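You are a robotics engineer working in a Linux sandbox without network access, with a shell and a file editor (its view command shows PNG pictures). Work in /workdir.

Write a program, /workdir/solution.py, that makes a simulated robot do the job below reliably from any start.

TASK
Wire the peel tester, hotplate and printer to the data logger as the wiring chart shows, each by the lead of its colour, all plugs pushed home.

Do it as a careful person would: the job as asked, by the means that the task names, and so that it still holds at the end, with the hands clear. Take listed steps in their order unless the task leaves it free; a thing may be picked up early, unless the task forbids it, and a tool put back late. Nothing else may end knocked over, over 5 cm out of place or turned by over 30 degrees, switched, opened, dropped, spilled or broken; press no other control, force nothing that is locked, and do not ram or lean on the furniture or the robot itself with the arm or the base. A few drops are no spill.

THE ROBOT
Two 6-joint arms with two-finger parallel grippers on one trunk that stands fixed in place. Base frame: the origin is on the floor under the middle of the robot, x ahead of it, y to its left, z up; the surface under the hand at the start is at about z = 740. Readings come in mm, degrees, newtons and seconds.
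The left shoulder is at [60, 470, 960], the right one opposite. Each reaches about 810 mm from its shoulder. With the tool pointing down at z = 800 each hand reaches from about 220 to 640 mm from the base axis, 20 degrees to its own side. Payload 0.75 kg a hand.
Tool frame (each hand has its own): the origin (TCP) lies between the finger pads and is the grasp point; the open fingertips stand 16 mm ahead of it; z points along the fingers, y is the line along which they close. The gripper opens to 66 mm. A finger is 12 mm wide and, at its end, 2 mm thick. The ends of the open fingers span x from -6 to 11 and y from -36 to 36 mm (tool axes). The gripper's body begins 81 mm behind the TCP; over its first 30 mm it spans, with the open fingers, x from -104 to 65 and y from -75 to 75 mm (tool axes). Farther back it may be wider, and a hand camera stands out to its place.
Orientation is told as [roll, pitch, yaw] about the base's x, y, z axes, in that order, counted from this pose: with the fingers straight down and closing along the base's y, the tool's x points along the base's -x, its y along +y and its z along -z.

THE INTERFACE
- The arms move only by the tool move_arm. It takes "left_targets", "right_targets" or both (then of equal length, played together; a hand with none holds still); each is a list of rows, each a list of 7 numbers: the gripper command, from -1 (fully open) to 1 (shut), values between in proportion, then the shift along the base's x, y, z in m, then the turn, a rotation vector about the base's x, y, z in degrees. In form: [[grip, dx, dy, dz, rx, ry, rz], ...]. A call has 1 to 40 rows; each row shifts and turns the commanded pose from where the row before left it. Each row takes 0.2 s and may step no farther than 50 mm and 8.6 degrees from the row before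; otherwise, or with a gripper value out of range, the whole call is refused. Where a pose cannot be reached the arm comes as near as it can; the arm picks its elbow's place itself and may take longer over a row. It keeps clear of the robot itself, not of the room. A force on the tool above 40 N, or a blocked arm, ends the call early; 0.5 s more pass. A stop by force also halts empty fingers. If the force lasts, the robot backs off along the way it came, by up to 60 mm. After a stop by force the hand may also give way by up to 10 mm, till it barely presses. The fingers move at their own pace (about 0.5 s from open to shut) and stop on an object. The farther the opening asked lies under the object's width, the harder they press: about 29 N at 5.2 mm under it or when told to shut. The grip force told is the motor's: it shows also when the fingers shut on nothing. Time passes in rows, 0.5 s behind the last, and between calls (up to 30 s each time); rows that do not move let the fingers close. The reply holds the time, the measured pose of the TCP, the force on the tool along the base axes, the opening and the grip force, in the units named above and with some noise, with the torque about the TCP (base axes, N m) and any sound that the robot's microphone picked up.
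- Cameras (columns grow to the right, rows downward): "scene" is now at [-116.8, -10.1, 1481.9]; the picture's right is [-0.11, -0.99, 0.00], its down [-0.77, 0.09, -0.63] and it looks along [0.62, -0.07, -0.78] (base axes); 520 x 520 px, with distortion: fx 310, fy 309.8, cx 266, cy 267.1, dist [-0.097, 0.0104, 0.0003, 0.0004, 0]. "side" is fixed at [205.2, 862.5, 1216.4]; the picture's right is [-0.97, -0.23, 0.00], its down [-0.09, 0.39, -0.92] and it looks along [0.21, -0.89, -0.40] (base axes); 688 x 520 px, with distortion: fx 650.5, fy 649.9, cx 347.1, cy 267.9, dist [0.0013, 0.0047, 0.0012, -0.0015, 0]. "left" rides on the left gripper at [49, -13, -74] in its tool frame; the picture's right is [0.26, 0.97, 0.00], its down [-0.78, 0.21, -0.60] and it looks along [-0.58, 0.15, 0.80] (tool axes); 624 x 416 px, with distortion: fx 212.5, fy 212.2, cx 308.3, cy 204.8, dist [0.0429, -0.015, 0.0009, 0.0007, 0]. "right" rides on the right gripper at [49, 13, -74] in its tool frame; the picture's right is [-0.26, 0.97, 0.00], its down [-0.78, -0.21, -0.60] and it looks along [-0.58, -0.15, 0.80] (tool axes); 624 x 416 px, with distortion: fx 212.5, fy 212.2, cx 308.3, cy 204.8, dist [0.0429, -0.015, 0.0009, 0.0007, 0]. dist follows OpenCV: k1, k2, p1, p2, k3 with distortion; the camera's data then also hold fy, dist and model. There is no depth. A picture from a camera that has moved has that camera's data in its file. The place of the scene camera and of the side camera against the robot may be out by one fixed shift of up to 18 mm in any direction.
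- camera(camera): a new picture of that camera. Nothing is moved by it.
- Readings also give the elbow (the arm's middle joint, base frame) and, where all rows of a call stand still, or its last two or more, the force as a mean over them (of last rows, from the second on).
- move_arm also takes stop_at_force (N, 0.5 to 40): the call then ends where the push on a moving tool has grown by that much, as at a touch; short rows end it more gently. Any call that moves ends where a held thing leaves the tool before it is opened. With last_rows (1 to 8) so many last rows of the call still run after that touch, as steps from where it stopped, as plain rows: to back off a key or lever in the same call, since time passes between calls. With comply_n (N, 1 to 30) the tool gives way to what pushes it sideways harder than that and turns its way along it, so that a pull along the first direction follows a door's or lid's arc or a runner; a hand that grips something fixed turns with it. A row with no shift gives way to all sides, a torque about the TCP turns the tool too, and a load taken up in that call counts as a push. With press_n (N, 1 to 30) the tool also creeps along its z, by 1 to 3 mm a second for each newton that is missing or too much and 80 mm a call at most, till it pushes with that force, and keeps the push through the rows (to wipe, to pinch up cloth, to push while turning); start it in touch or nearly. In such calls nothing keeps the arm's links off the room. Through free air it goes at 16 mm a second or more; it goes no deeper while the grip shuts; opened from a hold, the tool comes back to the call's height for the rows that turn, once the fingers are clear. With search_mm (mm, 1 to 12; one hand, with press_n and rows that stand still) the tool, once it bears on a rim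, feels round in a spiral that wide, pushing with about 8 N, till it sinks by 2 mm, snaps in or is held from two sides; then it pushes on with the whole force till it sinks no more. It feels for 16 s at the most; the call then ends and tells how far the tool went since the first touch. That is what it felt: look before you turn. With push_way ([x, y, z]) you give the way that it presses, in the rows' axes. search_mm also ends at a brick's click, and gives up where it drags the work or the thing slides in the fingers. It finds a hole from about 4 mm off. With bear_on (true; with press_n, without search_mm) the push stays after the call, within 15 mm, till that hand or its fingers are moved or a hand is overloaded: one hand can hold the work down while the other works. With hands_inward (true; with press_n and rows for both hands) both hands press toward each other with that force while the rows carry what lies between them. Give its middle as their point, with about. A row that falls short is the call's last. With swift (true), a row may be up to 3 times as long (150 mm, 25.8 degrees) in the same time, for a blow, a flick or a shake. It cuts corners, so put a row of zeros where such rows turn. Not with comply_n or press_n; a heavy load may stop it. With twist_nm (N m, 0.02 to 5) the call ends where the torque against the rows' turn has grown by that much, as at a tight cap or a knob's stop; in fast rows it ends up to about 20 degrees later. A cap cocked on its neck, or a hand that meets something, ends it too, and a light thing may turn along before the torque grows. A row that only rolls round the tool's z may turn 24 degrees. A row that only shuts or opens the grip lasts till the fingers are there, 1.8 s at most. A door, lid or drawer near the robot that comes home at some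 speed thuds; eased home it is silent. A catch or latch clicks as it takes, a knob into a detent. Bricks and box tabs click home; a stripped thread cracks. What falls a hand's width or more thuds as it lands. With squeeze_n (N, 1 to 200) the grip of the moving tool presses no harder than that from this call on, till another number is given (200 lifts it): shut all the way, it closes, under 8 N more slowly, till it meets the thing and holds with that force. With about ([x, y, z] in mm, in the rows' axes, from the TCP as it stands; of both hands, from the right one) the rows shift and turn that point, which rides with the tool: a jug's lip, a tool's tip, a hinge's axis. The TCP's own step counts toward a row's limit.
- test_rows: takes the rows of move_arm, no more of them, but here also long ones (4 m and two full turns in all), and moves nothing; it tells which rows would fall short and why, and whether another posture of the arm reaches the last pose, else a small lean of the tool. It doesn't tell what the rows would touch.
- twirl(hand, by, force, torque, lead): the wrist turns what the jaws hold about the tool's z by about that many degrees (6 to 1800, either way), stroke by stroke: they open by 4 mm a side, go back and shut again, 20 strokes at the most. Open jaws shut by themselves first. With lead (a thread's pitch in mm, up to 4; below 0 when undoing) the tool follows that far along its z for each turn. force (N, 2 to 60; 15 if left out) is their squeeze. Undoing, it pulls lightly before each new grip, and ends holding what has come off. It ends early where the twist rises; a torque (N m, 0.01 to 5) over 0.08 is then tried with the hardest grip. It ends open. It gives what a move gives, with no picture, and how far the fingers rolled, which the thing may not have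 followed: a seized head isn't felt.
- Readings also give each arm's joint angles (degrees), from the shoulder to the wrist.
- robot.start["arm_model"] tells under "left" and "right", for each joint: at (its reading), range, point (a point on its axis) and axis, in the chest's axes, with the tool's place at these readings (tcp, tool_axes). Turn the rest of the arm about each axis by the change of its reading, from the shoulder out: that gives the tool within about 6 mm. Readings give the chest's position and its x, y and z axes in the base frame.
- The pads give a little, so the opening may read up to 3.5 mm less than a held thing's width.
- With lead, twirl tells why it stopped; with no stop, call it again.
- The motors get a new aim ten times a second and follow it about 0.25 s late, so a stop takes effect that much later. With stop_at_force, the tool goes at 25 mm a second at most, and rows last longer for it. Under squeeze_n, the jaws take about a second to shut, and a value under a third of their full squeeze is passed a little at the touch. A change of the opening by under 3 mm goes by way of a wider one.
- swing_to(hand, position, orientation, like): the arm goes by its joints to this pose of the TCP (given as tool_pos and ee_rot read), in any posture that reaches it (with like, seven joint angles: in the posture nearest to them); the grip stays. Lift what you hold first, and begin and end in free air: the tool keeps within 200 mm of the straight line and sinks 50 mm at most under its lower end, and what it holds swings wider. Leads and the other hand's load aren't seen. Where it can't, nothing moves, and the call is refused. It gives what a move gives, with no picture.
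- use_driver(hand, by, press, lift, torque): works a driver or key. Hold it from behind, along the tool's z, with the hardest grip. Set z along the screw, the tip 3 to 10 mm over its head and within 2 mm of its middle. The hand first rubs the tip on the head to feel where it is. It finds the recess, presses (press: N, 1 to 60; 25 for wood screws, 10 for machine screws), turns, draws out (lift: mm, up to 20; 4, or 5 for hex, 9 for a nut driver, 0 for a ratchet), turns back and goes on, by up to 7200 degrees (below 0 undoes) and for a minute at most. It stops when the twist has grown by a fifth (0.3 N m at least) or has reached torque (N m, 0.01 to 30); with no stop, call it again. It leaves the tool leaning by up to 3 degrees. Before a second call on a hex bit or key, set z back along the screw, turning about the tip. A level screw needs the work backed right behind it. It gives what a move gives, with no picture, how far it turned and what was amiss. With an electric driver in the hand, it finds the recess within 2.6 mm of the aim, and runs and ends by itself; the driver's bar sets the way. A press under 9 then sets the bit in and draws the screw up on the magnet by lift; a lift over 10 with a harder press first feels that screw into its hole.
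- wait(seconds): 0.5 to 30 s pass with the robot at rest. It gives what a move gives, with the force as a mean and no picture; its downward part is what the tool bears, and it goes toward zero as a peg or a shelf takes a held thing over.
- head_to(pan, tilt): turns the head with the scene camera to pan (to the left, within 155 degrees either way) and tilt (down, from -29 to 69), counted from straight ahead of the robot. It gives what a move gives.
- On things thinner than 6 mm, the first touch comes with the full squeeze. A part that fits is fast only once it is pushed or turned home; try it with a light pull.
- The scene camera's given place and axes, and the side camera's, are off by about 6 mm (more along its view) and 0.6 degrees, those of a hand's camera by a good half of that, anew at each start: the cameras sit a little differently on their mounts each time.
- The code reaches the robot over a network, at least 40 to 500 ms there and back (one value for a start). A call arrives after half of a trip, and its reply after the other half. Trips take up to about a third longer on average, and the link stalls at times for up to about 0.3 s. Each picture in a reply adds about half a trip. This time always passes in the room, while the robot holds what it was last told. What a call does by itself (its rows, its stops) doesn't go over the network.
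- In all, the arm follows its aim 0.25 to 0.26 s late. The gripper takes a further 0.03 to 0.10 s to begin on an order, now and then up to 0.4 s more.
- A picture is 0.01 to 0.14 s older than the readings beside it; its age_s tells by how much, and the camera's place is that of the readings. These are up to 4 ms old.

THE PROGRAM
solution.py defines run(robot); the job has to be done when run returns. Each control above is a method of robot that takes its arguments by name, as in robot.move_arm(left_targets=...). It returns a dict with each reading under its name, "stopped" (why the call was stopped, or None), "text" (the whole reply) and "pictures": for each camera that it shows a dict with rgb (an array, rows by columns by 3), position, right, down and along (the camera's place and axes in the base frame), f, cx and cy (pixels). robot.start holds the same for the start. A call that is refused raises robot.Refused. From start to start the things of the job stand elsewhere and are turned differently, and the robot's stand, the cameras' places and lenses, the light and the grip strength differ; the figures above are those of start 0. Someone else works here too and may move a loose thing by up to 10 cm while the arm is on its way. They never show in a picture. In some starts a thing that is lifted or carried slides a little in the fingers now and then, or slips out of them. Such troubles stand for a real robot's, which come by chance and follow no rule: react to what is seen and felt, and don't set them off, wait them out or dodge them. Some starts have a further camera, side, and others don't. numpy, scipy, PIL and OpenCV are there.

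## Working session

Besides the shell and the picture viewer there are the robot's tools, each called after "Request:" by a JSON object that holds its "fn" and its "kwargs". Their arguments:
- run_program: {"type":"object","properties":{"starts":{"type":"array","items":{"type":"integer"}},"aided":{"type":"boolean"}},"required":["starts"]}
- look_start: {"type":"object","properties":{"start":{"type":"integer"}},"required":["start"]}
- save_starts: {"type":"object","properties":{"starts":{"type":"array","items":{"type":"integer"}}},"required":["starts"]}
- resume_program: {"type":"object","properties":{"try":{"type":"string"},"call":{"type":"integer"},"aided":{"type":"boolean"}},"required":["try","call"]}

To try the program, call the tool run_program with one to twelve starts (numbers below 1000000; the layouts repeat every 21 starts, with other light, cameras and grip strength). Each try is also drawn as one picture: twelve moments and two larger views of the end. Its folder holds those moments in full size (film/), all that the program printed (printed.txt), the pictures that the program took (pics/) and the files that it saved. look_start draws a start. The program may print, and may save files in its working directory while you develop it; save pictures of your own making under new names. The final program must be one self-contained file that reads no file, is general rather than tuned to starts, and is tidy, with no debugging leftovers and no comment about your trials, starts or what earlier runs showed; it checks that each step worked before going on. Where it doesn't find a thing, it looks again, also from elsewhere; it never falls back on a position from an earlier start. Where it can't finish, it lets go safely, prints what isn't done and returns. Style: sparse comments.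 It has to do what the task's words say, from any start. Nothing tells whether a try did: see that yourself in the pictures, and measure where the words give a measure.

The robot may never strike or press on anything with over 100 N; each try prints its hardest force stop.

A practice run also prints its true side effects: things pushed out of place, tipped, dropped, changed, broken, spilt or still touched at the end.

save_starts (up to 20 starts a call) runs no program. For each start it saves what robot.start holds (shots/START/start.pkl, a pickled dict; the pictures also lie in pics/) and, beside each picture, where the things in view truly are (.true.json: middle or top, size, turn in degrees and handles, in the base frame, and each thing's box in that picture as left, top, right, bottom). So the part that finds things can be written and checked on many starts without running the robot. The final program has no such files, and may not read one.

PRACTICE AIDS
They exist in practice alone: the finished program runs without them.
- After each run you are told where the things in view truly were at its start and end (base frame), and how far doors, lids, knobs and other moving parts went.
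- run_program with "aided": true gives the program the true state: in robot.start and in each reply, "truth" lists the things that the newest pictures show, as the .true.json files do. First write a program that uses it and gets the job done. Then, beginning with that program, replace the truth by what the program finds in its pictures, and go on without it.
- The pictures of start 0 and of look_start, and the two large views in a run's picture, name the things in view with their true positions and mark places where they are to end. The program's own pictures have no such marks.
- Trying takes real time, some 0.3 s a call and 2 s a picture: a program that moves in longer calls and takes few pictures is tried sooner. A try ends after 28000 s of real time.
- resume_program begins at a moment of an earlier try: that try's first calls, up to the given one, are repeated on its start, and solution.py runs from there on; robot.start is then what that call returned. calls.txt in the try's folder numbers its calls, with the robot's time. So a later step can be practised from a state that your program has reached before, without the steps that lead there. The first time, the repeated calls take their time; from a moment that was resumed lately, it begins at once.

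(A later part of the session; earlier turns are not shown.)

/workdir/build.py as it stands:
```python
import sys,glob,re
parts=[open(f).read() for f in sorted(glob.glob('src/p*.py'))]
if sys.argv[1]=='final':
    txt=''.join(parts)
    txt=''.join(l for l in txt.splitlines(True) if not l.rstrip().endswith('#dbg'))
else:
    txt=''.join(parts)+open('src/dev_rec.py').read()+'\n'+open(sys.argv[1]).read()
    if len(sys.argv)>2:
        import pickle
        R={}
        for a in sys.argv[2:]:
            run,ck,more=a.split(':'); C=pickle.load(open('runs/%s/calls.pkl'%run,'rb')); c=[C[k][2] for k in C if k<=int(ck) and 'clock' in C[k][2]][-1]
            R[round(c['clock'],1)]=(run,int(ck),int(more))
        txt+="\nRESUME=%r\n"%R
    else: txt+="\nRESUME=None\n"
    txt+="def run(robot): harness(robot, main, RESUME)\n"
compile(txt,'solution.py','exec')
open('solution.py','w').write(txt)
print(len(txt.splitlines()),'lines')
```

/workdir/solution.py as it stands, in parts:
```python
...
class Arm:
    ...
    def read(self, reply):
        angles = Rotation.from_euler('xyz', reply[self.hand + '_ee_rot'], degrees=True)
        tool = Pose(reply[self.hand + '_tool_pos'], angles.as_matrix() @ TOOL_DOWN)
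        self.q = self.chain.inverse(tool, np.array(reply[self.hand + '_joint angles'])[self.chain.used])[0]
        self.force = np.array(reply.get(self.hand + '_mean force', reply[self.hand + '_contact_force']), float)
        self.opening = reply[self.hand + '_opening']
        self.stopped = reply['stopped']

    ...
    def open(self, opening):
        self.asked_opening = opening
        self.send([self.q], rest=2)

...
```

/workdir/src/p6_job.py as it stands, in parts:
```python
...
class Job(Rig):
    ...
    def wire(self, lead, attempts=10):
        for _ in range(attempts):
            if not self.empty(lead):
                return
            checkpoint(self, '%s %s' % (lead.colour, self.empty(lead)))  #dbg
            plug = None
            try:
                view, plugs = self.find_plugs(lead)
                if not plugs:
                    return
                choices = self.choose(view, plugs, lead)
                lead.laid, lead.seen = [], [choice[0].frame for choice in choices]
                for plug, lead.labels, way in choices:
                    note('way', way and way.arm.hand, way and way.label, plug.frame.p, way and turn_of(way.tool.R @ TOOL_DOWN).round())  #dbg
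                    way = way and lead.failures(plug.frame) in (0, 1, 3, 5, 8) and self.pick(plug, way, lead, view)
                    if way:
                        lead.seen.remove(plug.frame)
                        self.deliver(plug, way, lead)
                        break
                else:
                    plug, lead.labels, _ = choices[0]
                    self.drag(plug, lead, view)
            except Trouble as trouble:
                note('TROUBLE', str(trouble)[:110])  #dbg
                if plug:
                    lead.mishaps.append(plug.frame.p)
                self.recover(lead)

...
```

```bash
cd /workdir && cp -r src src_v10 && cp solution.py final_v10.py && python3 - <<'E'
import ast,builtins,symtable
src=open('solution.py').read(); ns={}; exec(compile(src,'s','exec'),ns)
def walk(t):
    for s in t.get_symbols():
        if s.is_global() and s.is_referenced() and s.get_name() not in ns and not hasattr(builtins,s.get_name()): print('undefined',t.get_name(),s.get_name())
        if t.get_type()=='function' and s.is_local() and s.is_assigned() and not s.is_referenced() and s.get_name()!='_' and not any(s.get_name() in c.get_identifiers() for c in t.get_children()): print('unused',t.get_name(),s.get_name())
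    for c in t.get_children(): walk(c)
walk(symtable.symtable(src,'s','exec'))
import re
for n in ast.walk(ast.parse(src)):
    if isinstance(n,(ast.FunctionDef,ast.ClassDef)) and not n.name.startswith('__') and len(re.findall(r'\b%s\b'%n.name,src))<2: print('dead',n.name)
E
```

```text
undefined top name
undefined top panel
undefined top label
undefined top u
undefined top kind
undefined top edged
unused hand_points t
unused spot_plugs image
unused outline spots
unused outline other
unused best_strand behind
unused read_chart bar
unused read_chart white
unused route beside
unused read_wiring a
unused lead_signals rgb
unused find_plugs top
unused crossing column
unused crossing uv
unused pinch strip
unused pinch clutter
unused pinch beside
unused drag shift
unused sight_socket ends
unused wire trouble
unused order hindrance
unused check_plugs limit
unused check_plugs trouble
```

```bash
cd /workdir && sed -i 's/except Trouble as trouble:/except Trouble:/; s/str(trouble)\[:110\]/str(sys.exc_info()[1])[:110]/' src/p6_job.py && python3 build.py final && grep -n "trouble" solution.py && cp src/*.py src_v10/ && cp solution.py final_v10.py
```

```text
1827 lines
1823:    except Trouble as trouble:
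1824:        print('Stopped early: %s.' % trouble)
```

Request:
{"fn": "run_program", "kwargs": {"starts": [295,296,298,301,302,303,304,305,306,310,311,314]}}

```text
start 295: the program ran to its end; ended at 5814 s after 2941 calls; force stops 2, the hardest at 41 N; side effects: none; picture: runs/035_start295/film.png
truly, at the start (base frame, mm): red lead middle [470.0, 255.0, 744.0]; red plug middle [444.0, 401.0, 746.0], turned 3.0 degrees; red plug middle [484.0, 404.0, 746.0], turned 3.0 degrees; blue lead middle [286.0, -138.0, 742.0]; blue plug middle [273.0, -289.0, 746.0], turned -177.0 degrees; blue plug middle [313.0, -287.0, 746.0], turned -177.0 degrees; black lead middle [398.0, 169.0, 743.0]; black plug middle [457.0, 306.0, 746.0], turned -29.0 degrees; black plug middle [492.0, 285.0, 746.0], turned -28.0 degrees; yellow lead middle [369.0, 207.0, 744.0]; yellow plug middle [339.0, 355.0, 746.0], turned 4.0 degrees; yellow plug middle [378.0, 359.0, 746.0], turned 4.0 degrees; orange lead middle [484.0, -212.0, 742.0]; orange plug middle [460.0, -354.0, 746.0], turned 167.0 degrees; orange plug middle [499.0, -363.0, 746.0], turned 167.0 degrees; green lead middle [350.0, -131.0, 742.0]
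truly, at the end (base frame, mm): red lead middle [454.0, 117.0, 761.0]; red plug middle [498.0, 27.0, 756.0], turned 145.0 degrees; red plug middle [523.0, 63.0, 776.0], turned -90.0 degrees; blue lead middle [427.0, 184.0, 757.0]; blue plug middle [523.0, 105.0, 776.0], turned -90.0 degrees; blue plug middle [523.0, 269.0, 776.0], turned -89.0 degrees; black lead middle [457.0, 80.0, 755.0]; black plug middle [521.0, 210.0, 776.0], turned -90.0 degrees; black plug middle [521.0, -20.0, 775.0], turned -93.0 degrees; yellow lead middle [463.0, -53.0, 761.0]; yellow plug middle [523.0, -198.0, 776.0], turned -90.0 degrees; yellow plug middle [523.0, 21.0, 776.0], turned -90.0 degrees; orange lead middle [478.0, -123.0, 754.0]; orange plug middle [521.0, -262.0, 776.0], turned -90.0 degrees; orange plug middle [521.0, -63.0, 776.0], turned -90.0 degrees; green lead middle [391.0, -239.0, 754.0]
Not done: no plug is home in LOAD.

start 296: the program ran to its end; ended at 1312 s after 666 calls; force stops 0; side effects: none; picture: runs/035_start296/film.png
truly, at the start (base frame, mm): red lead middle [411.0, 200.0, 744.0]; red plug middle [446.0, 347.0, 746.0], turned -14.0 degrees; red plug middle [483.0, 333.0, 746.0], turned -24.0 degrees; blue lead middle [370.0, -330.0, 742.0]; blue plug middle [357.0, -463.0, 746.0], turned 154.0 degrees; blue plug middle [393.0, -481.0, 746.0], turned 154.0 degrees; black lead middle [497.0, 70.0, 742.0]; black plug middle [452.0, 206.0, 746.0], turned 24.0 degrees; black plug middle [488.0, 222.0, 746.0], turned 24.0 degrees; yellow lead middle [340.0, 137.0, 744.0]; yellow plug middle [316.0, 286.0, 746.0], turned 3.0 degrees; yellow plug middle [353.0, 287.0, 746.0], turned -5.0 degrees; orange lead middle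 [459.0, -136.0, 742.0]; orange plug middle [423.0, -273.0, 747.0], turned 157.0 degrees; orange plug middle [460.0, -288.0, 746.0], turned 157.0 degrees; green lead middle [392.0, -247.0, 742.0]
truly, at the end (base frame, mm): red lead middle [446.0, 104.0, 762.0]; red plug middle [523.0, 280.0, 776.0], turned 91.0 degrees; red plug middle [523.0, 13.0, 776.0], turned 89.0 degrees; blue lead middle [382.0, 116.0, 755.0]; blue plug middle [523.0, 55.0, 776.0], turned -90.0 degrees; blue plug middle [523.0, 220.0, 776.0], turned -90.0 degrees; black lead middle [477.0, 47.0, 756.0]; black plug middle [521.0, 160.0, 776.0], turned -90.0 degrees; black plug middle [520.0, -71.0, 775.0], turned -91.0 degrees; yellow lead middle [448.0, -87.0, 769.0]; yellow plug middle [523.0, -29.0, 776.0], turned -90.0 degrees; yellow plug middle [523.0, -247.0, 776.0], turned 57.0 degrees; orange lead middle [383.0, -223.0, 753.0]; orange plug middle [521.0, -312.0, 776.0], turned -90.0 degrees; orange plug middle [521.0, -113.0, 776.0], turned -90.0 degrees; green lead middle [396.0, -299.0, 755.0]
All plugs are home.

start 298: the program ran to its end; ended at 966 s after 624 calls; force stops 0; side effects: none; picture: runs/035_start298/film.png
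truly, at the start (base frame, mm): red lead middle [366.0, 129.0, 742.0]; red plug middle [368.0, 281.0, 746.0], turned -8.0 degrees; red plug middle [408.0, 275.0, 746.0], turned -8.0 degrees; blue lead middle [262.0, -73.0, 742.0]; blue plug middle [294.0, -221.0, 746.0], turned -160.0 degrees; blue plug middle [332.0, -208.0, 746.0], turned -160.0 degrees; black lead middle [458.0, 260.0, 742.0]; black plug middle [435.0, 407.0, 746.0], turned 1.0 degrees; black plug middle [475.0, 408.0, 746.0], turned 1.0 degrees; yellow lead middle [267.0, 294.0, 742.0]; yellow plug middle [310.0, 439.0, 746.0], turned -24.0 degrees; yellow plug middle [347.0, 422.0, 746.0], turned -24.0 degrees; orange lead middle [415.0, -126.0, 743.0]; orange plug middle [463.0, -269.0, 746.0], turned -157.0 degrees; orange plug middle [493.0, -250.0, 746.0], turned -159.0 degrees; green lead middle [393.0, -125.0, 744.0]
truly, at the end (base frame, mm): red lead middle [393.0, 234.0, 755.0]; red plug middle [523.0, 380.0, 776.0], turned -90.0 degrees; red plug middle [523.0, 113.0, 776.0], turned -90.0 degrees; blue lead middle [400.0, 234.0, 755.0]; blue plug middle [523.0, 155.0, 776.0], turned -90.0 degrees; blue plug middle [523.0, 320.0, 776.0], turned -90.0 degrees; black lead middle [405.0, 155.0, 760.0]; black plug middle [521.0, 260.0, 776.0], turned -90.0 degrees; black plug middle [521.0, 29.0, 776.0], turned -89.0 degrees; yellow lead middle [410.0, -45.0, 759.0]; yellow plug middle [523.0, 71.0, 776.0], turned -90.0 degrees; yellow plug middle [523.0, -148.0, 776.0], turned 89.0 degrees; orange lead middle [401.0, -101.0, 757.0]; orange plug middle [521.0, -13.0, 776.0], turned -90.0 degrees; orange plug middle [521.0, -212.0, 776.0], turned -90.0 degrees; green lead middle [390.0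, -182.0, 756.0]
All plugs are home.

start 301: the program ran to its end; ended at 907 s after 578 calls; force stops 0; side effects: none; picture: runs/035_start301/film.png
truly, at the start (base frame, mm): red lead middle [466.0, 321.0, 745.0]; red plug middle [390.0, 449.0, 746.0], turned 26.0 degrees; red plug middle [426.0, 466.0, 746.0], turned 26.0 degrees; blue lead middle [301.0, 26.0, 742.0]; blue plug middle [304.0, -125.0, 746.0], turned -171.0 degrees; blue plug middle [344.0, -120.0, 746.0], turned -171.0 degrees; black lead middle [423.0, 166.0, 742.0]; black plug middle [432.0, 315.0, 746.0], turned -11.0 degrees; black plug middle [471.0, 307.0, 746.0], turned -11.0 degrees; yellow lead middle [270.0, 324.0, 742.0]; yellow plug middle [286.0, 474.0, 746.0], turned -14.0 degrees; yellow plug middle [325.0, 465.0, 746.0], turned -14.0 degrees; orange lead middle [480.0, -107.0, 742.0]; orange plug middle [454.0, -249.0, 746.0], turned 166.0 degrees; orange plug middle [493.0, -258.0, 746.0], turned 166.0 degrees; green lead middle [374.0, -99.0, 742.0]
truly, at the end (base frame, mm): red lead middle [461.0, 248.0, 760.0]; red plug middle [523.0, 429.0, 776.0], turned -89.0 degrees; red plug middle [523.0, 163.0, 776.0], turned -91.0 degrees; blue lead middle [437.0, 219.0, 762.0]; blue plug middle [523.0, 370.0, 776.0], turned -89.0 degrees; blue plug middle [523.0, 205.0, 776.0], turned -90.0 degrees; black lead middle [422.0, 190.0, 754.0]; black plug middle [521.0, 310.0, 776.0], turned -90.0 degrees; black plug middle [521.0, 79.0, 776.0], turned -89.0 degrees; yellow lead middle [472.0, -13.0, 758.0]; yellow plug middle [523.0, 121.0, 776.0], turned -90.0 degrees; yellow plug middle [523.0, -98.0, 776.0], turned -91.0 degrees; orange lead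 middle [485.0, -48.0, 766.0]; orange plug middle [521.0, -162.0, 776.0], turned -90.0 degrees; orange plug middle [520.0, 37.0, 776.0], turned -90.0 degrees; green lead middle [474.0, -103.0, 760.0]
All plugs are home.

start 302: the program ran to its end; ended at 1608 s after 852 calls; force stops 0; side effects: none; picture: runs/035_start302/film.png
truly, at the start (base frame, mm): red lead middle [303.0, 236.0, 743.0]; red plug middle [384.0, 370.0, 746.0], turned -40.0 degrees; red plug middle [405.0, 338.0, 746.0], turned -32.0 degrees; blue lead middle [374.0, -43.0, 745.0]; blue plug middle [277.0, -162.0, 746.0], turned 155.0 degrees; blue plug middle [315.0, -181.0, 746.0], turned 146.0 degrees; black lead middle [465.0, 122.0, 742.0]; black plug middle [438.0, 269.0, 746.0], turned 3.0 degrees; black plug middle [478.0, 271.0, 746.0], turned 3.0 degrees; yellow lead middle [311.0, 221.0, 744.0]; yellow plug middle [260.0, 367.0, 746.0], turned 19.0 degrees; yellow plug middle [289.0, 365.0, 746.0], turned 17.0 degrees; orange lead middle [423.0, -99.0, 743.0]; orange plug middle [458.0, -244.0, 746.0], turned -158.0 degrees; orange plug middle [496.0, -230.0, 746.0], turned -158.0 degrees; green lead middle [310.0, -176.0, 745.0]
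truly, at the end (base frame, mm): red lead middle [435.0, 181.0, 760.0]; red plug middle [523.0, 380.0, 776.0], turned -90.0 degrees; red plug middle [523.0, 113.0, 776.0], turned -90.0 degrees; blue lead middle [475.0, 138.0, 773.0]; blue plug middle [523.0, 319.0, 776.0], turned -89.0 degrees; blue plug middle [523.0, 155.0, 776.0], turned -89.0 degrees; black lead middle [478.0, 115.0, 754.0]; black plug middle [521.0, 260.0, 776.0], turned -90.0 degrees; black plug middle [521.0, 29.0, 776.0], turned 91.0 degrees; yellow lead middle [430.0, -13.0, 768.0]; yellow plug middle [523.0, 71.0, 776.0], turned -90.0 degrees; yellow plug middle [523.0, -148.0, 776.0], turned -91.0 degrees; orange lead middle [434.0, -53.0, 758.0]; orange plug middle [521.0, -212.0, 776.0], turned -90.0 degrees; orange plug middle [521.0, -13.0, 776.0], turned -88.0 degrees; green lead middle [484.0, -123.0, 781.0]
All plugs are home.

start 303: the program ran to its end; ended at 1357 s after 720 calls; force stops 0; side effects: none; picture: runs/035_start303/film.png
truly, at the start (base frame, mm): red lead middle [411.0, 267.0, 746.0]; red plug middle [441.0, 412.0, 746.0], turned -20.0 degrees; red plug middle [479.0, 399.0, 746.0], turned -20.0 degrees; blue lead middle [383.0, -93.0, 743.0]; blue plug middle [298.0, -212.0, 746.0], turned 148.0 degrees; blue plug middle [327.0, -239.0, 746.0], turned 155.0 degrees; black lead middle [462.0, 164.0, 742.0]; black plug middle [459.0, 314.0, 746.0], turned -6.0 degrees; black plug middle [499.0, 309.0, 746.0], turned -6.0 degrees; yellow lead middle [377.0, 96.0, 744.0]; yellow plug middle [340.0, 244.0, 746.0], turned 3.0 degrees; yellow plug middle [380.0, 246.0, 746.0], turned 4.0 degrees; orange lead middle [499.0, -172.0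, 753.0]; orange plug middle [451.0, -313.0, 746.0], turned 133.0 degrees; orange plug middle [491.0, -319.0, 746.0], turned 177.0 degrees; green lead middle [449.0, -243.0, 742.0]
truly, at the end (base frame, mm): red lead middle [460.0, 145.0, 768.0]; red plug middle [523.0, 63.0, 776.0], turned -89.0 degrees; red plug middle [523.0, 329.0, 776.0], turned -88.0 degrees; blue lead middle [459.0, 129.0, 764.0]; blue plug middle [523.0, 105.0, 776.0], turned -91.0 degrees; blue plug middle [523.0, 270.0, 776.0], turned -89.0 degrees; black lead middle [476.0, 123.0, 764.0]; black plug middle [521.0, 210.0, 776.0], turned -89.0 degrees; black plug middle [521.0, -20.0, 776.0], turned -91.0 degrees; yellow lead middle [465.0, -35.0, 764.0]; yellow plug middle [523.0, 21.0, 776.0], turned -90.0 degrees; yellow plug middle [523.0, -197.0, 776.0], turned -93.0 degrees; orange lead middle [474.0, -119.0, 754.0]; orange plug middle [521.0, -262.0, 776.0], turned 94.0 degrees; orange plug middle [521.0, -63.0, 776.0], turned -92.0 degrees; green lead middle [396.0, -241.0, 755.0]
All plugs are home.

start 304: the program ran to its end; ended at 2047 s after 1020 calls; force stops 0; side effects: none; picture: runs/035_start304/film.png
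truly, at the start (base frame, mm): red lead middle [486.0, 279.0, 743.0]; red plug middle [424.0, 409.0, 746.0], turned 30.0 degrees; red plug middle [458.0, 429.0, 746.0], turned 30.0 degrees; blue lead middle [287.0, -180.0, 742.0]; blue plug middle [284.0, -332.0, 746.0], turned -173.0 degrees; blue plug middle [324.0, -327.0, 746.0], turned -173.0 degrees; black lead middle [479.0, 99.0, 742.0]; black plug middle [449.0, 246.0, 746.0], turned 4.0 degrees; black plug middle [489.0, 249.0, 746.0], turned 4.0 degrees; yellow lead middle [370.0, 275.0, 742.0]; yellow plug middle [341.0, 424.0, 746.0], turned 3.0 degrees; yellow plug middle [381.0, 427.0, 746.0], turned 3.0 degrees; orange lead middle [446.0, -128.0, 744.0]; orange plug middle [459.0, -278.0, 747.0], turned -165.0 degrees; orange plug middle [497.0, -267.0, 746.0], turned -177.0 degrees; green lead middle [459.0, -143.0, 743.0]
truly, at the end (base frame, mm): red lead middle [435.0, 219.0, 757.0]; red plug middle [523.0, 113.0, 776.0], turned 89.0 degrees; red plug middle [523.0, 380.0, 776.0], turned 91.0 degrees; blue lead middle [426.0, 200.0, 768.0]; blue plug middle [523.0, 155.0, 776.0], turned 87.0 degrees; blue plug middle [523.0, 320.0, 776.0], turned 90.0 degrees; black lead middle [447.0, 138.0, 757.0]; black plug middle [521.0, 260.0, 776.0], turned -90.0 degrees; black plug middle [521.0, 28.0, 776.0], turned -89.0 degrees; yellow lead middle [426.0, -46.0, 754.0]; yellow plug middle [523.0, 71.0, 776.0], turned -90.0 degrees; yellow plug middle [523.0, -148.0, 776.0], turned -91.0 degrees; orange lead middle [482.0, -70.0, 755.0]; orange plug middle [521.0, -211.0, 776.0], turned -92.0 degrees; orange plug middle [521.0, -13.0, 776.0], turned -90.0 degrees; green lead middle [471.0, -157.0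, 754.0]
All plugs are home.

start 305: the program ran to its end; ended at 1071 s after 636 calls; force stops 0; side effects: none; picture: runs/035_start305/film.png
truly, at the start (base frame, mm): red lead middle [355.0, 191.0, 742.0]; red plug middle [353.0, 342.0, 746.0], turned -7.0 degrees; red plug middle [393.0, 338.0, 746.0], turned -7.0 degrees; blue lead middle [275.0, -31.0, 743.0]; blue plug middle [259.0, -181.0, 746.0], turned 176.0 degrees; blue plug middle [273.0, -182.0, 746.0], turned 180.0 degrees; black lead middle [394.0, 69.0, 742.0]; black plug middle [438.0, 212.0, 746.0], turned -25.0 degrees; black plug middle [474.0, 195.0, 746.0], turned -25.0 degrees; yellow lead middle [272.0, 126.0, 743.0]; yellow plug middle [254.0, 276.0, 746.0], turned -1.0 degrees; yellow plug middle [294.0, 276.0, 746.0], turned -1.0 degrees; orange lead middle [377.0, -185.0, 743.0]; orange plug middle [438.0, -321.0, 747.0], turned -154.0 degrees; orange plug middle [490.0, -286.0, 747.0], turned -136.0 degrees; green lead middle [449.0, -238.0, 742.0]
truly, at the end (base frame, mm): red lead middle [392.0, 198.0, 756.0]; red plug middle [523.0, 330.0, 776.0], turned -90.0 degrees; red plug middle [523.0, 63.0, 776.0], turned -90.0 degrees; blue lead middle [441.0, 122.0, 765.0]; blue plug middle [523.0, 105.0, 776.0], turned -90.0 degrees; blue plug middle [523.0, 269.0, 776.0], turned -88.0 degrees; black lead middle [387.0, 90.0, 751.0]; black plug middle [521.0, 210.0, 776.0], turned -89.0 degrees; black plug middle [520.0, -21.0, 775.0], turned -91.0 degrees; yellow lead middle [446.0, -47.0, 767.0]; yellow plug middle [523.0, 21.0, 776.0], turned -90.0 degrees; yellow plug middle [523.0, -197.0, 776.0], turned 89.0 degrees; orange lead middle [382.0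, -162.0, 753.0]; orange plug middle [521.0, -262.0, 776.0], turned -90.0 degrees; orange plug middle [521.0, -63.0, 776.0], turned -89.0 degrees; green lead middle [391.0, -240.0, 755.0]
All plugs are home.

start 306: the program ran to its end; ended at 1232 s after 762 calls; force stops 0; side effects: none; picture: runs/035_start306/film.png
truly, at the start (base frame, mm): red lead middle [452.0, 144.0, 742.0]; red plug middle [361.0, 265.0, 746.0], turned 29.0 degrees; red plug middle [396.0, 285.0, 746.0], turned 29.0 degrees; blue lead middle [380.0, -109.0, 743.0]; blue plug middle [296.0, -235.0, 746.0], turned 155.0 degrees; blue plug middle [331.0, -252.0, 746.0], turned 154.0 degrees; black lead middle [495.0, 232.0, 744.0]; black plug middle [469.0, 376.0, 746.0], turned 7.0 degrees; black plug middle [508.0, 381.0, 746.0], turned 7.0 degrees; yellow lead middle [307.0, 293.0, 742.0]; yellow plug middle [370.0, 431.0, 746.0], turned -32.0 degrees; yellow plug middle [404.0, 410.0, 746.0], turned -32.0 degrees; orange lead middle [452.0, -221.0, 742.0]; orange plug middle [439.0, -369.0, 746.0], turned -177.0 degrees; orange plug middle [479.0, -368.0, 746.0], turned -177.0 degrees; green lead middle [390.0, -181.0, 743.0]
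truly, at the end (base frame, mm): red lead middle [442.0, 128.0, 762.0]; red plug middle [523.0, 330.0, 776.0], turned -89.0 degrees; red plug middle [523.0, 63.0, 776.0], turned -89.0 degrees; blue lead middle [467.0, 123.0, 766.0]; blue plug middle [523.0, 105.0, 776.0], turned -89.0 degrees; blue plug middle [523.0, 269.0, 776.0], turned -84.0 degrees; black lead middle [450.0, 99.0, 767.0]; black plug middle [521.0, 210.0, 776.0], turned -90.0 degrees; black plug middle [521.0, -21.0, 776.0], turned -91.0 degrees; yellow lead middle [464.0, -104.0, 769.0]; yellow plug middle [523.0, 21.0, 776.0], turned -91.0 degrees; yellow plug middle [523.0, -198.0, 776.0], turned 100.0 degrees; orange lead middle [423.0, -127.0, 757.0]; orange plug middle [521.0, -262.0, 776.0], turned -91.0 degrees; orange plug middle [521.0, -63.0, 776.0], turned -91.0 degrees; green lead middle [460.0, -160.0, 767.0]
All plugs are home.

start 310: the program ran to its end; ended at 1091 s after 617 calls; force stops 0; side effects: none; picture: runs/035_start310/film.png
truly, at the start (base frame, mm): red lead middle [341.0, 102.0, 742.0]; red plug middle [354.0, 253.0, 746.0], turned -12.0 degrees; red plug middle [393.0, 245.0, 746.0], turned -12.0 degrees; blue lead middle [345.0, -104.0, 743.0]; blue plug middle [277.0, -226.0, 746.0], turned 172.0 degrees; blue plug middle [308.0, -259.0, 746.0], turned 158.0 degrees; black lead middle [472.0, 245.0, 742.0]; black plug middle [455.0, 394.0, 746.0], turned -1.0 degrees; black plug middle [495.0, 393.0, 746.0], turned -1.0 degrees; yellow lead middle [300.0, 292.0, 742.0]; yellow plug middle [365.0, 429.0, 746.0], turned -33.0 degrees; yellow plug middle [399.0, 407.0, 746.0], turned -33.0 degrees; orange lead middle [411.0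, -145.0, 743.0]; orange plug middle [441.0, -292.0, 746.0], turned -159.0 degrees; orange plug middle [478.0, -277.0, 746.0], turned -158.0 degrees; green lead middle [454.0, -219.0, 747.0]
truly, at the end (base frame, mm): red lead middle [389.0, 245.0, 758.0]; red plug middle [523.0, 380.0, 775.0], turned -89.0 degrees; red plug middle [523.0, 113.0, 776.0], turned -90.0 degrees; blue lead middle [454.0, 156.0, 767.0]; blue plug middle [523.0, 320.0, 776.0], turned -88.0 degrees; blue plug middle [523.0, 155.0, 776.0], turned 93.0 degrees; black lead middle [438.0, 128.0, 756.0]; black plug middle [521.0, 260.0, 776.0], turned -90.0 degrees; black plug middle [520.0, 29.0, 775.0], turned -89.0 degrees; yellow lead middle [450.0, -47.0, 768.0]; yellow plug middle [523.0, 71.0, 776.0], turned -90.0 degrees; yellow plug middle [523.0, -148.0, 776.0], turned -90.0 degrees; orange lead middle [452.0, -50.0, 755.0]; orange plug middle [520.0, -211.0, 775.0], turned -93.0 degrees; orange plug middle [521.0, -13.0, 776.0], turned -89.0 degrees; green lead middle [450.0, -135.0, 762.0]
All plugs are home.

start 311: the program ran to its end; ended at 2117 s after 1146 calls; force stops 0; side effects: none; picture: runs/035_start311/film.png
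truly, at the start (base frame, mm): red lead middle [351.0, 217.0, 743.0]; red plug middle [388.0, 362.0, 746.0], turned -21.0 degrees; red plug middle [425.0, 347.0, 746.0], turned -21.0 degrees; blue lead middle [313.0, -273.0, 742.0]; blue plug middle [298.0, -424.0, 746.0], turned -178.0 degrees; blue plug middle [338.0, -423.0, 746.0], turned -178.0 degrees; black lead middle [355.0, 90.0, 742.0]; black plug middle [388.0, 236.0, 746.0], turned -21.0 degrees; black plug middle [426.0, 221.0, 746.0], turned -21.0 degrees; yellow lead middle [240.0, 77.0, 742.0]; yellow plug middle [206.0, 225.0, 746.0], turned 5.0 degrees; yellow plug middle [246.0, 229.0, 746.0], turned 5.0 degrees; orange lead middle [397.0, -108.0, 742.0]; orange plug middle [364.0, -254.0, 747.0], turned 175.0 degrees; orange plug middle [404.0, -257.0, 746.0], turned 175.0 degrees; green lead middle [369.0, -277.0, 745.0]
truly, at the end (base frame, mm): red lead middle [354.0, 196.0, 762.0]; red plug middle [473.0, 330.0, 776.0], turned -89.0 degrees; red plug middle [473.0, 63.0, 776.0], turned -90.0 degrees; blue lead middle [347.0, 139.0, 752.0]; blue plug middle [473.0, 105.0, 776.0], turned -90.0 degrees; blue plug middle [473.0, 270.0, 776.0], turned -89.0 degrees; black lead middle [336.0, 99.0, 754.0]; black plug middle [471.0, 210.0, 776.0], turned -90.0 degrees; black plug middle [471.0, -21.0, 776.0], turned -90.0 degrees; yellow lead middle [357.0, -91.0, 760.0]; yellow plug middle [473.0, -198.0, 776.0], turned -52.0 degrees; yellow plug middle [473.0, 21.0, 776.0], turned -90.0 degrees; orange lead middle [332.0, -167.0, 754.0]; orange plug middle [471.0, -262.0, 776.0], turned -91.0 degrees; orange plug middle [471.0, -63.0, 776.0], turned -90.0 degrees; green lead middle [351.0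, -258.0, 759.0]
All plugs are home.

start 314: the program ran to its end; ended at 3002 s after 1489 calls; force stops 3, the hardest at 40 N; side effects: none; picture: runs/035_start314/film.png
truly, at the start (base frame, mm): red lead middle [491.0, 319.0, 743.0]; red plug middle [455.0, 461.0, 746.0], turned 14.0 degrees; red plug middle [494.0, 471.0, 746.0], turned 14.0 degrees; blue lead middle [354.0, -17.0, 742.0]; blue plug middle [274.0, -146.0, 746.0], turned 156.0 degrees; blue plug middle [311.0, -163.0, 746.0], turned 156.0 degrees; black lead middle [393.0, 218.0, 742.0]; black plug middle [439.0, 360.0, 746.0], turned -26.0 degrees; black plug middle [475.0, 343.0, 746.0], turned -26.0 degrees; yellow lead middle [267.0, 248.0, 742.0]; yellow plug middle [255.0, 399.0, 746.0], turned -3.0 degrees; yellow plug middle [295.0, 397.0, 746.0], turned -3.0 degrees; orange lead middle [476.0, -40.0, 742.0]; orange plug middle [457.0, -183.0, 746.0], turned 169.0 degrees; orange plug middle [496.0, -190.0, 746.0], turned 169.0 degrees; green lead middle [341.0, -141.0, 746.0]
truly, at the end (base frame, mm): red lead middle [410.0, 263.0, 754.0]; red plug middle [523.0, 430.0, 776.0], turned -90.0 degrees; red plug middle [522.0, 163.0, 776.0], turned -91.0 degrees; blue lead middle [473.0, 196.0, 783.0]; blue plug middle [522.0, 204.0, 776.0], turned -88.0 degrees; blue plug middle [523.0, 370.0, 776.0], turned 83.0 degrees; black lead middle [435.0, 188.0, 770.0]; black plug middle [521.0, 310.0, 776.0], turned -90.0 degrees; black plug middle [521.0, 79.0, 776.0], turned -89.0 degrees; yellow lead middle [466.0, -20.0, 758.0]; yellow plug middle [523.0, 121.0, 776.0], turned -89.0 degrees; yellow plug middle [523.0, -98.0, 776.0], turned -90.0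 degrees; orange lead middle [482.0, -14.0, 755.0]; orange plug middle [521.0, -162.0, 776.0], turned -91.0 degrees; orange plug middle [521.0, 37.0, 776.0], turned -90.0 degrees; green lead middle [473.0, -99.0, 774.0]
All plugs are home.
```

```bash
cd /workdir && cmp solution.py final_v10.py && wc -l solution.py && ls runs | tail -15 && for d in runs/035_*; do echo $d $(ls $d/pics | wc -l) "$(cat $d/printed.txt | tail -2)"; done
```

```text
1827 solution.py
034_start255
034_start257
034_start258
035_start295
035_start296
035_start298
035_start301
035_start302
035_start303
035_start304
035_start305
035_start306
035_start310
035_start311
035_start314
runs/035_start295 2178 Not done: no plug is home in LOAD.
runs/035_start296 266 All plugs are home.
runs/035_start298 258 All plugs are home.
runs/035_start301 244 All plugs are home.
runs/035_start302 340 All plugs are home.
runs/035_start303 314 All plugs are home.
runs/035_start304 554 All plugs are home.
runs/035_start305 266 All plugs are home.
runs/035_start306 300 All plugs are home.
runs/035_start310 250 All plugs are home.
runs/035_start311 506 All plugs are home.
runs/035_start314 720 All plugs are home.
```

```bash
cd /workdir && cat src/p7_run.py && wc -l src/*
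```

```text
def run(robot):
    job = Job(robot)
    try:
        job.find_instruments()
        job.wire_all(job.order([Lead(*lead) for lead in job.read_wiring()]))
    except Trouble as trouble:
        print('Stopped early: %s.' % trouble)
    job.withdraw()
    missing = [label for label in SOCKETS if label not in job.plugged or label in job.doubtful]
    print('Not done: no plug is home in %s.' % ', '.join(missing) if missing else 'All plugs are home.')
   61 src/dev_rec.py
  168 src/p1_geom.py
  192 src/p2_panel.py
  271 src/p3_arm.py
  264 src/p4_plug.py
   56 src/p4z_chart.py
  175 src/p5_rig.py
  726 src/p6_job.py
   12 src/p7_run.py
 1925 total
```

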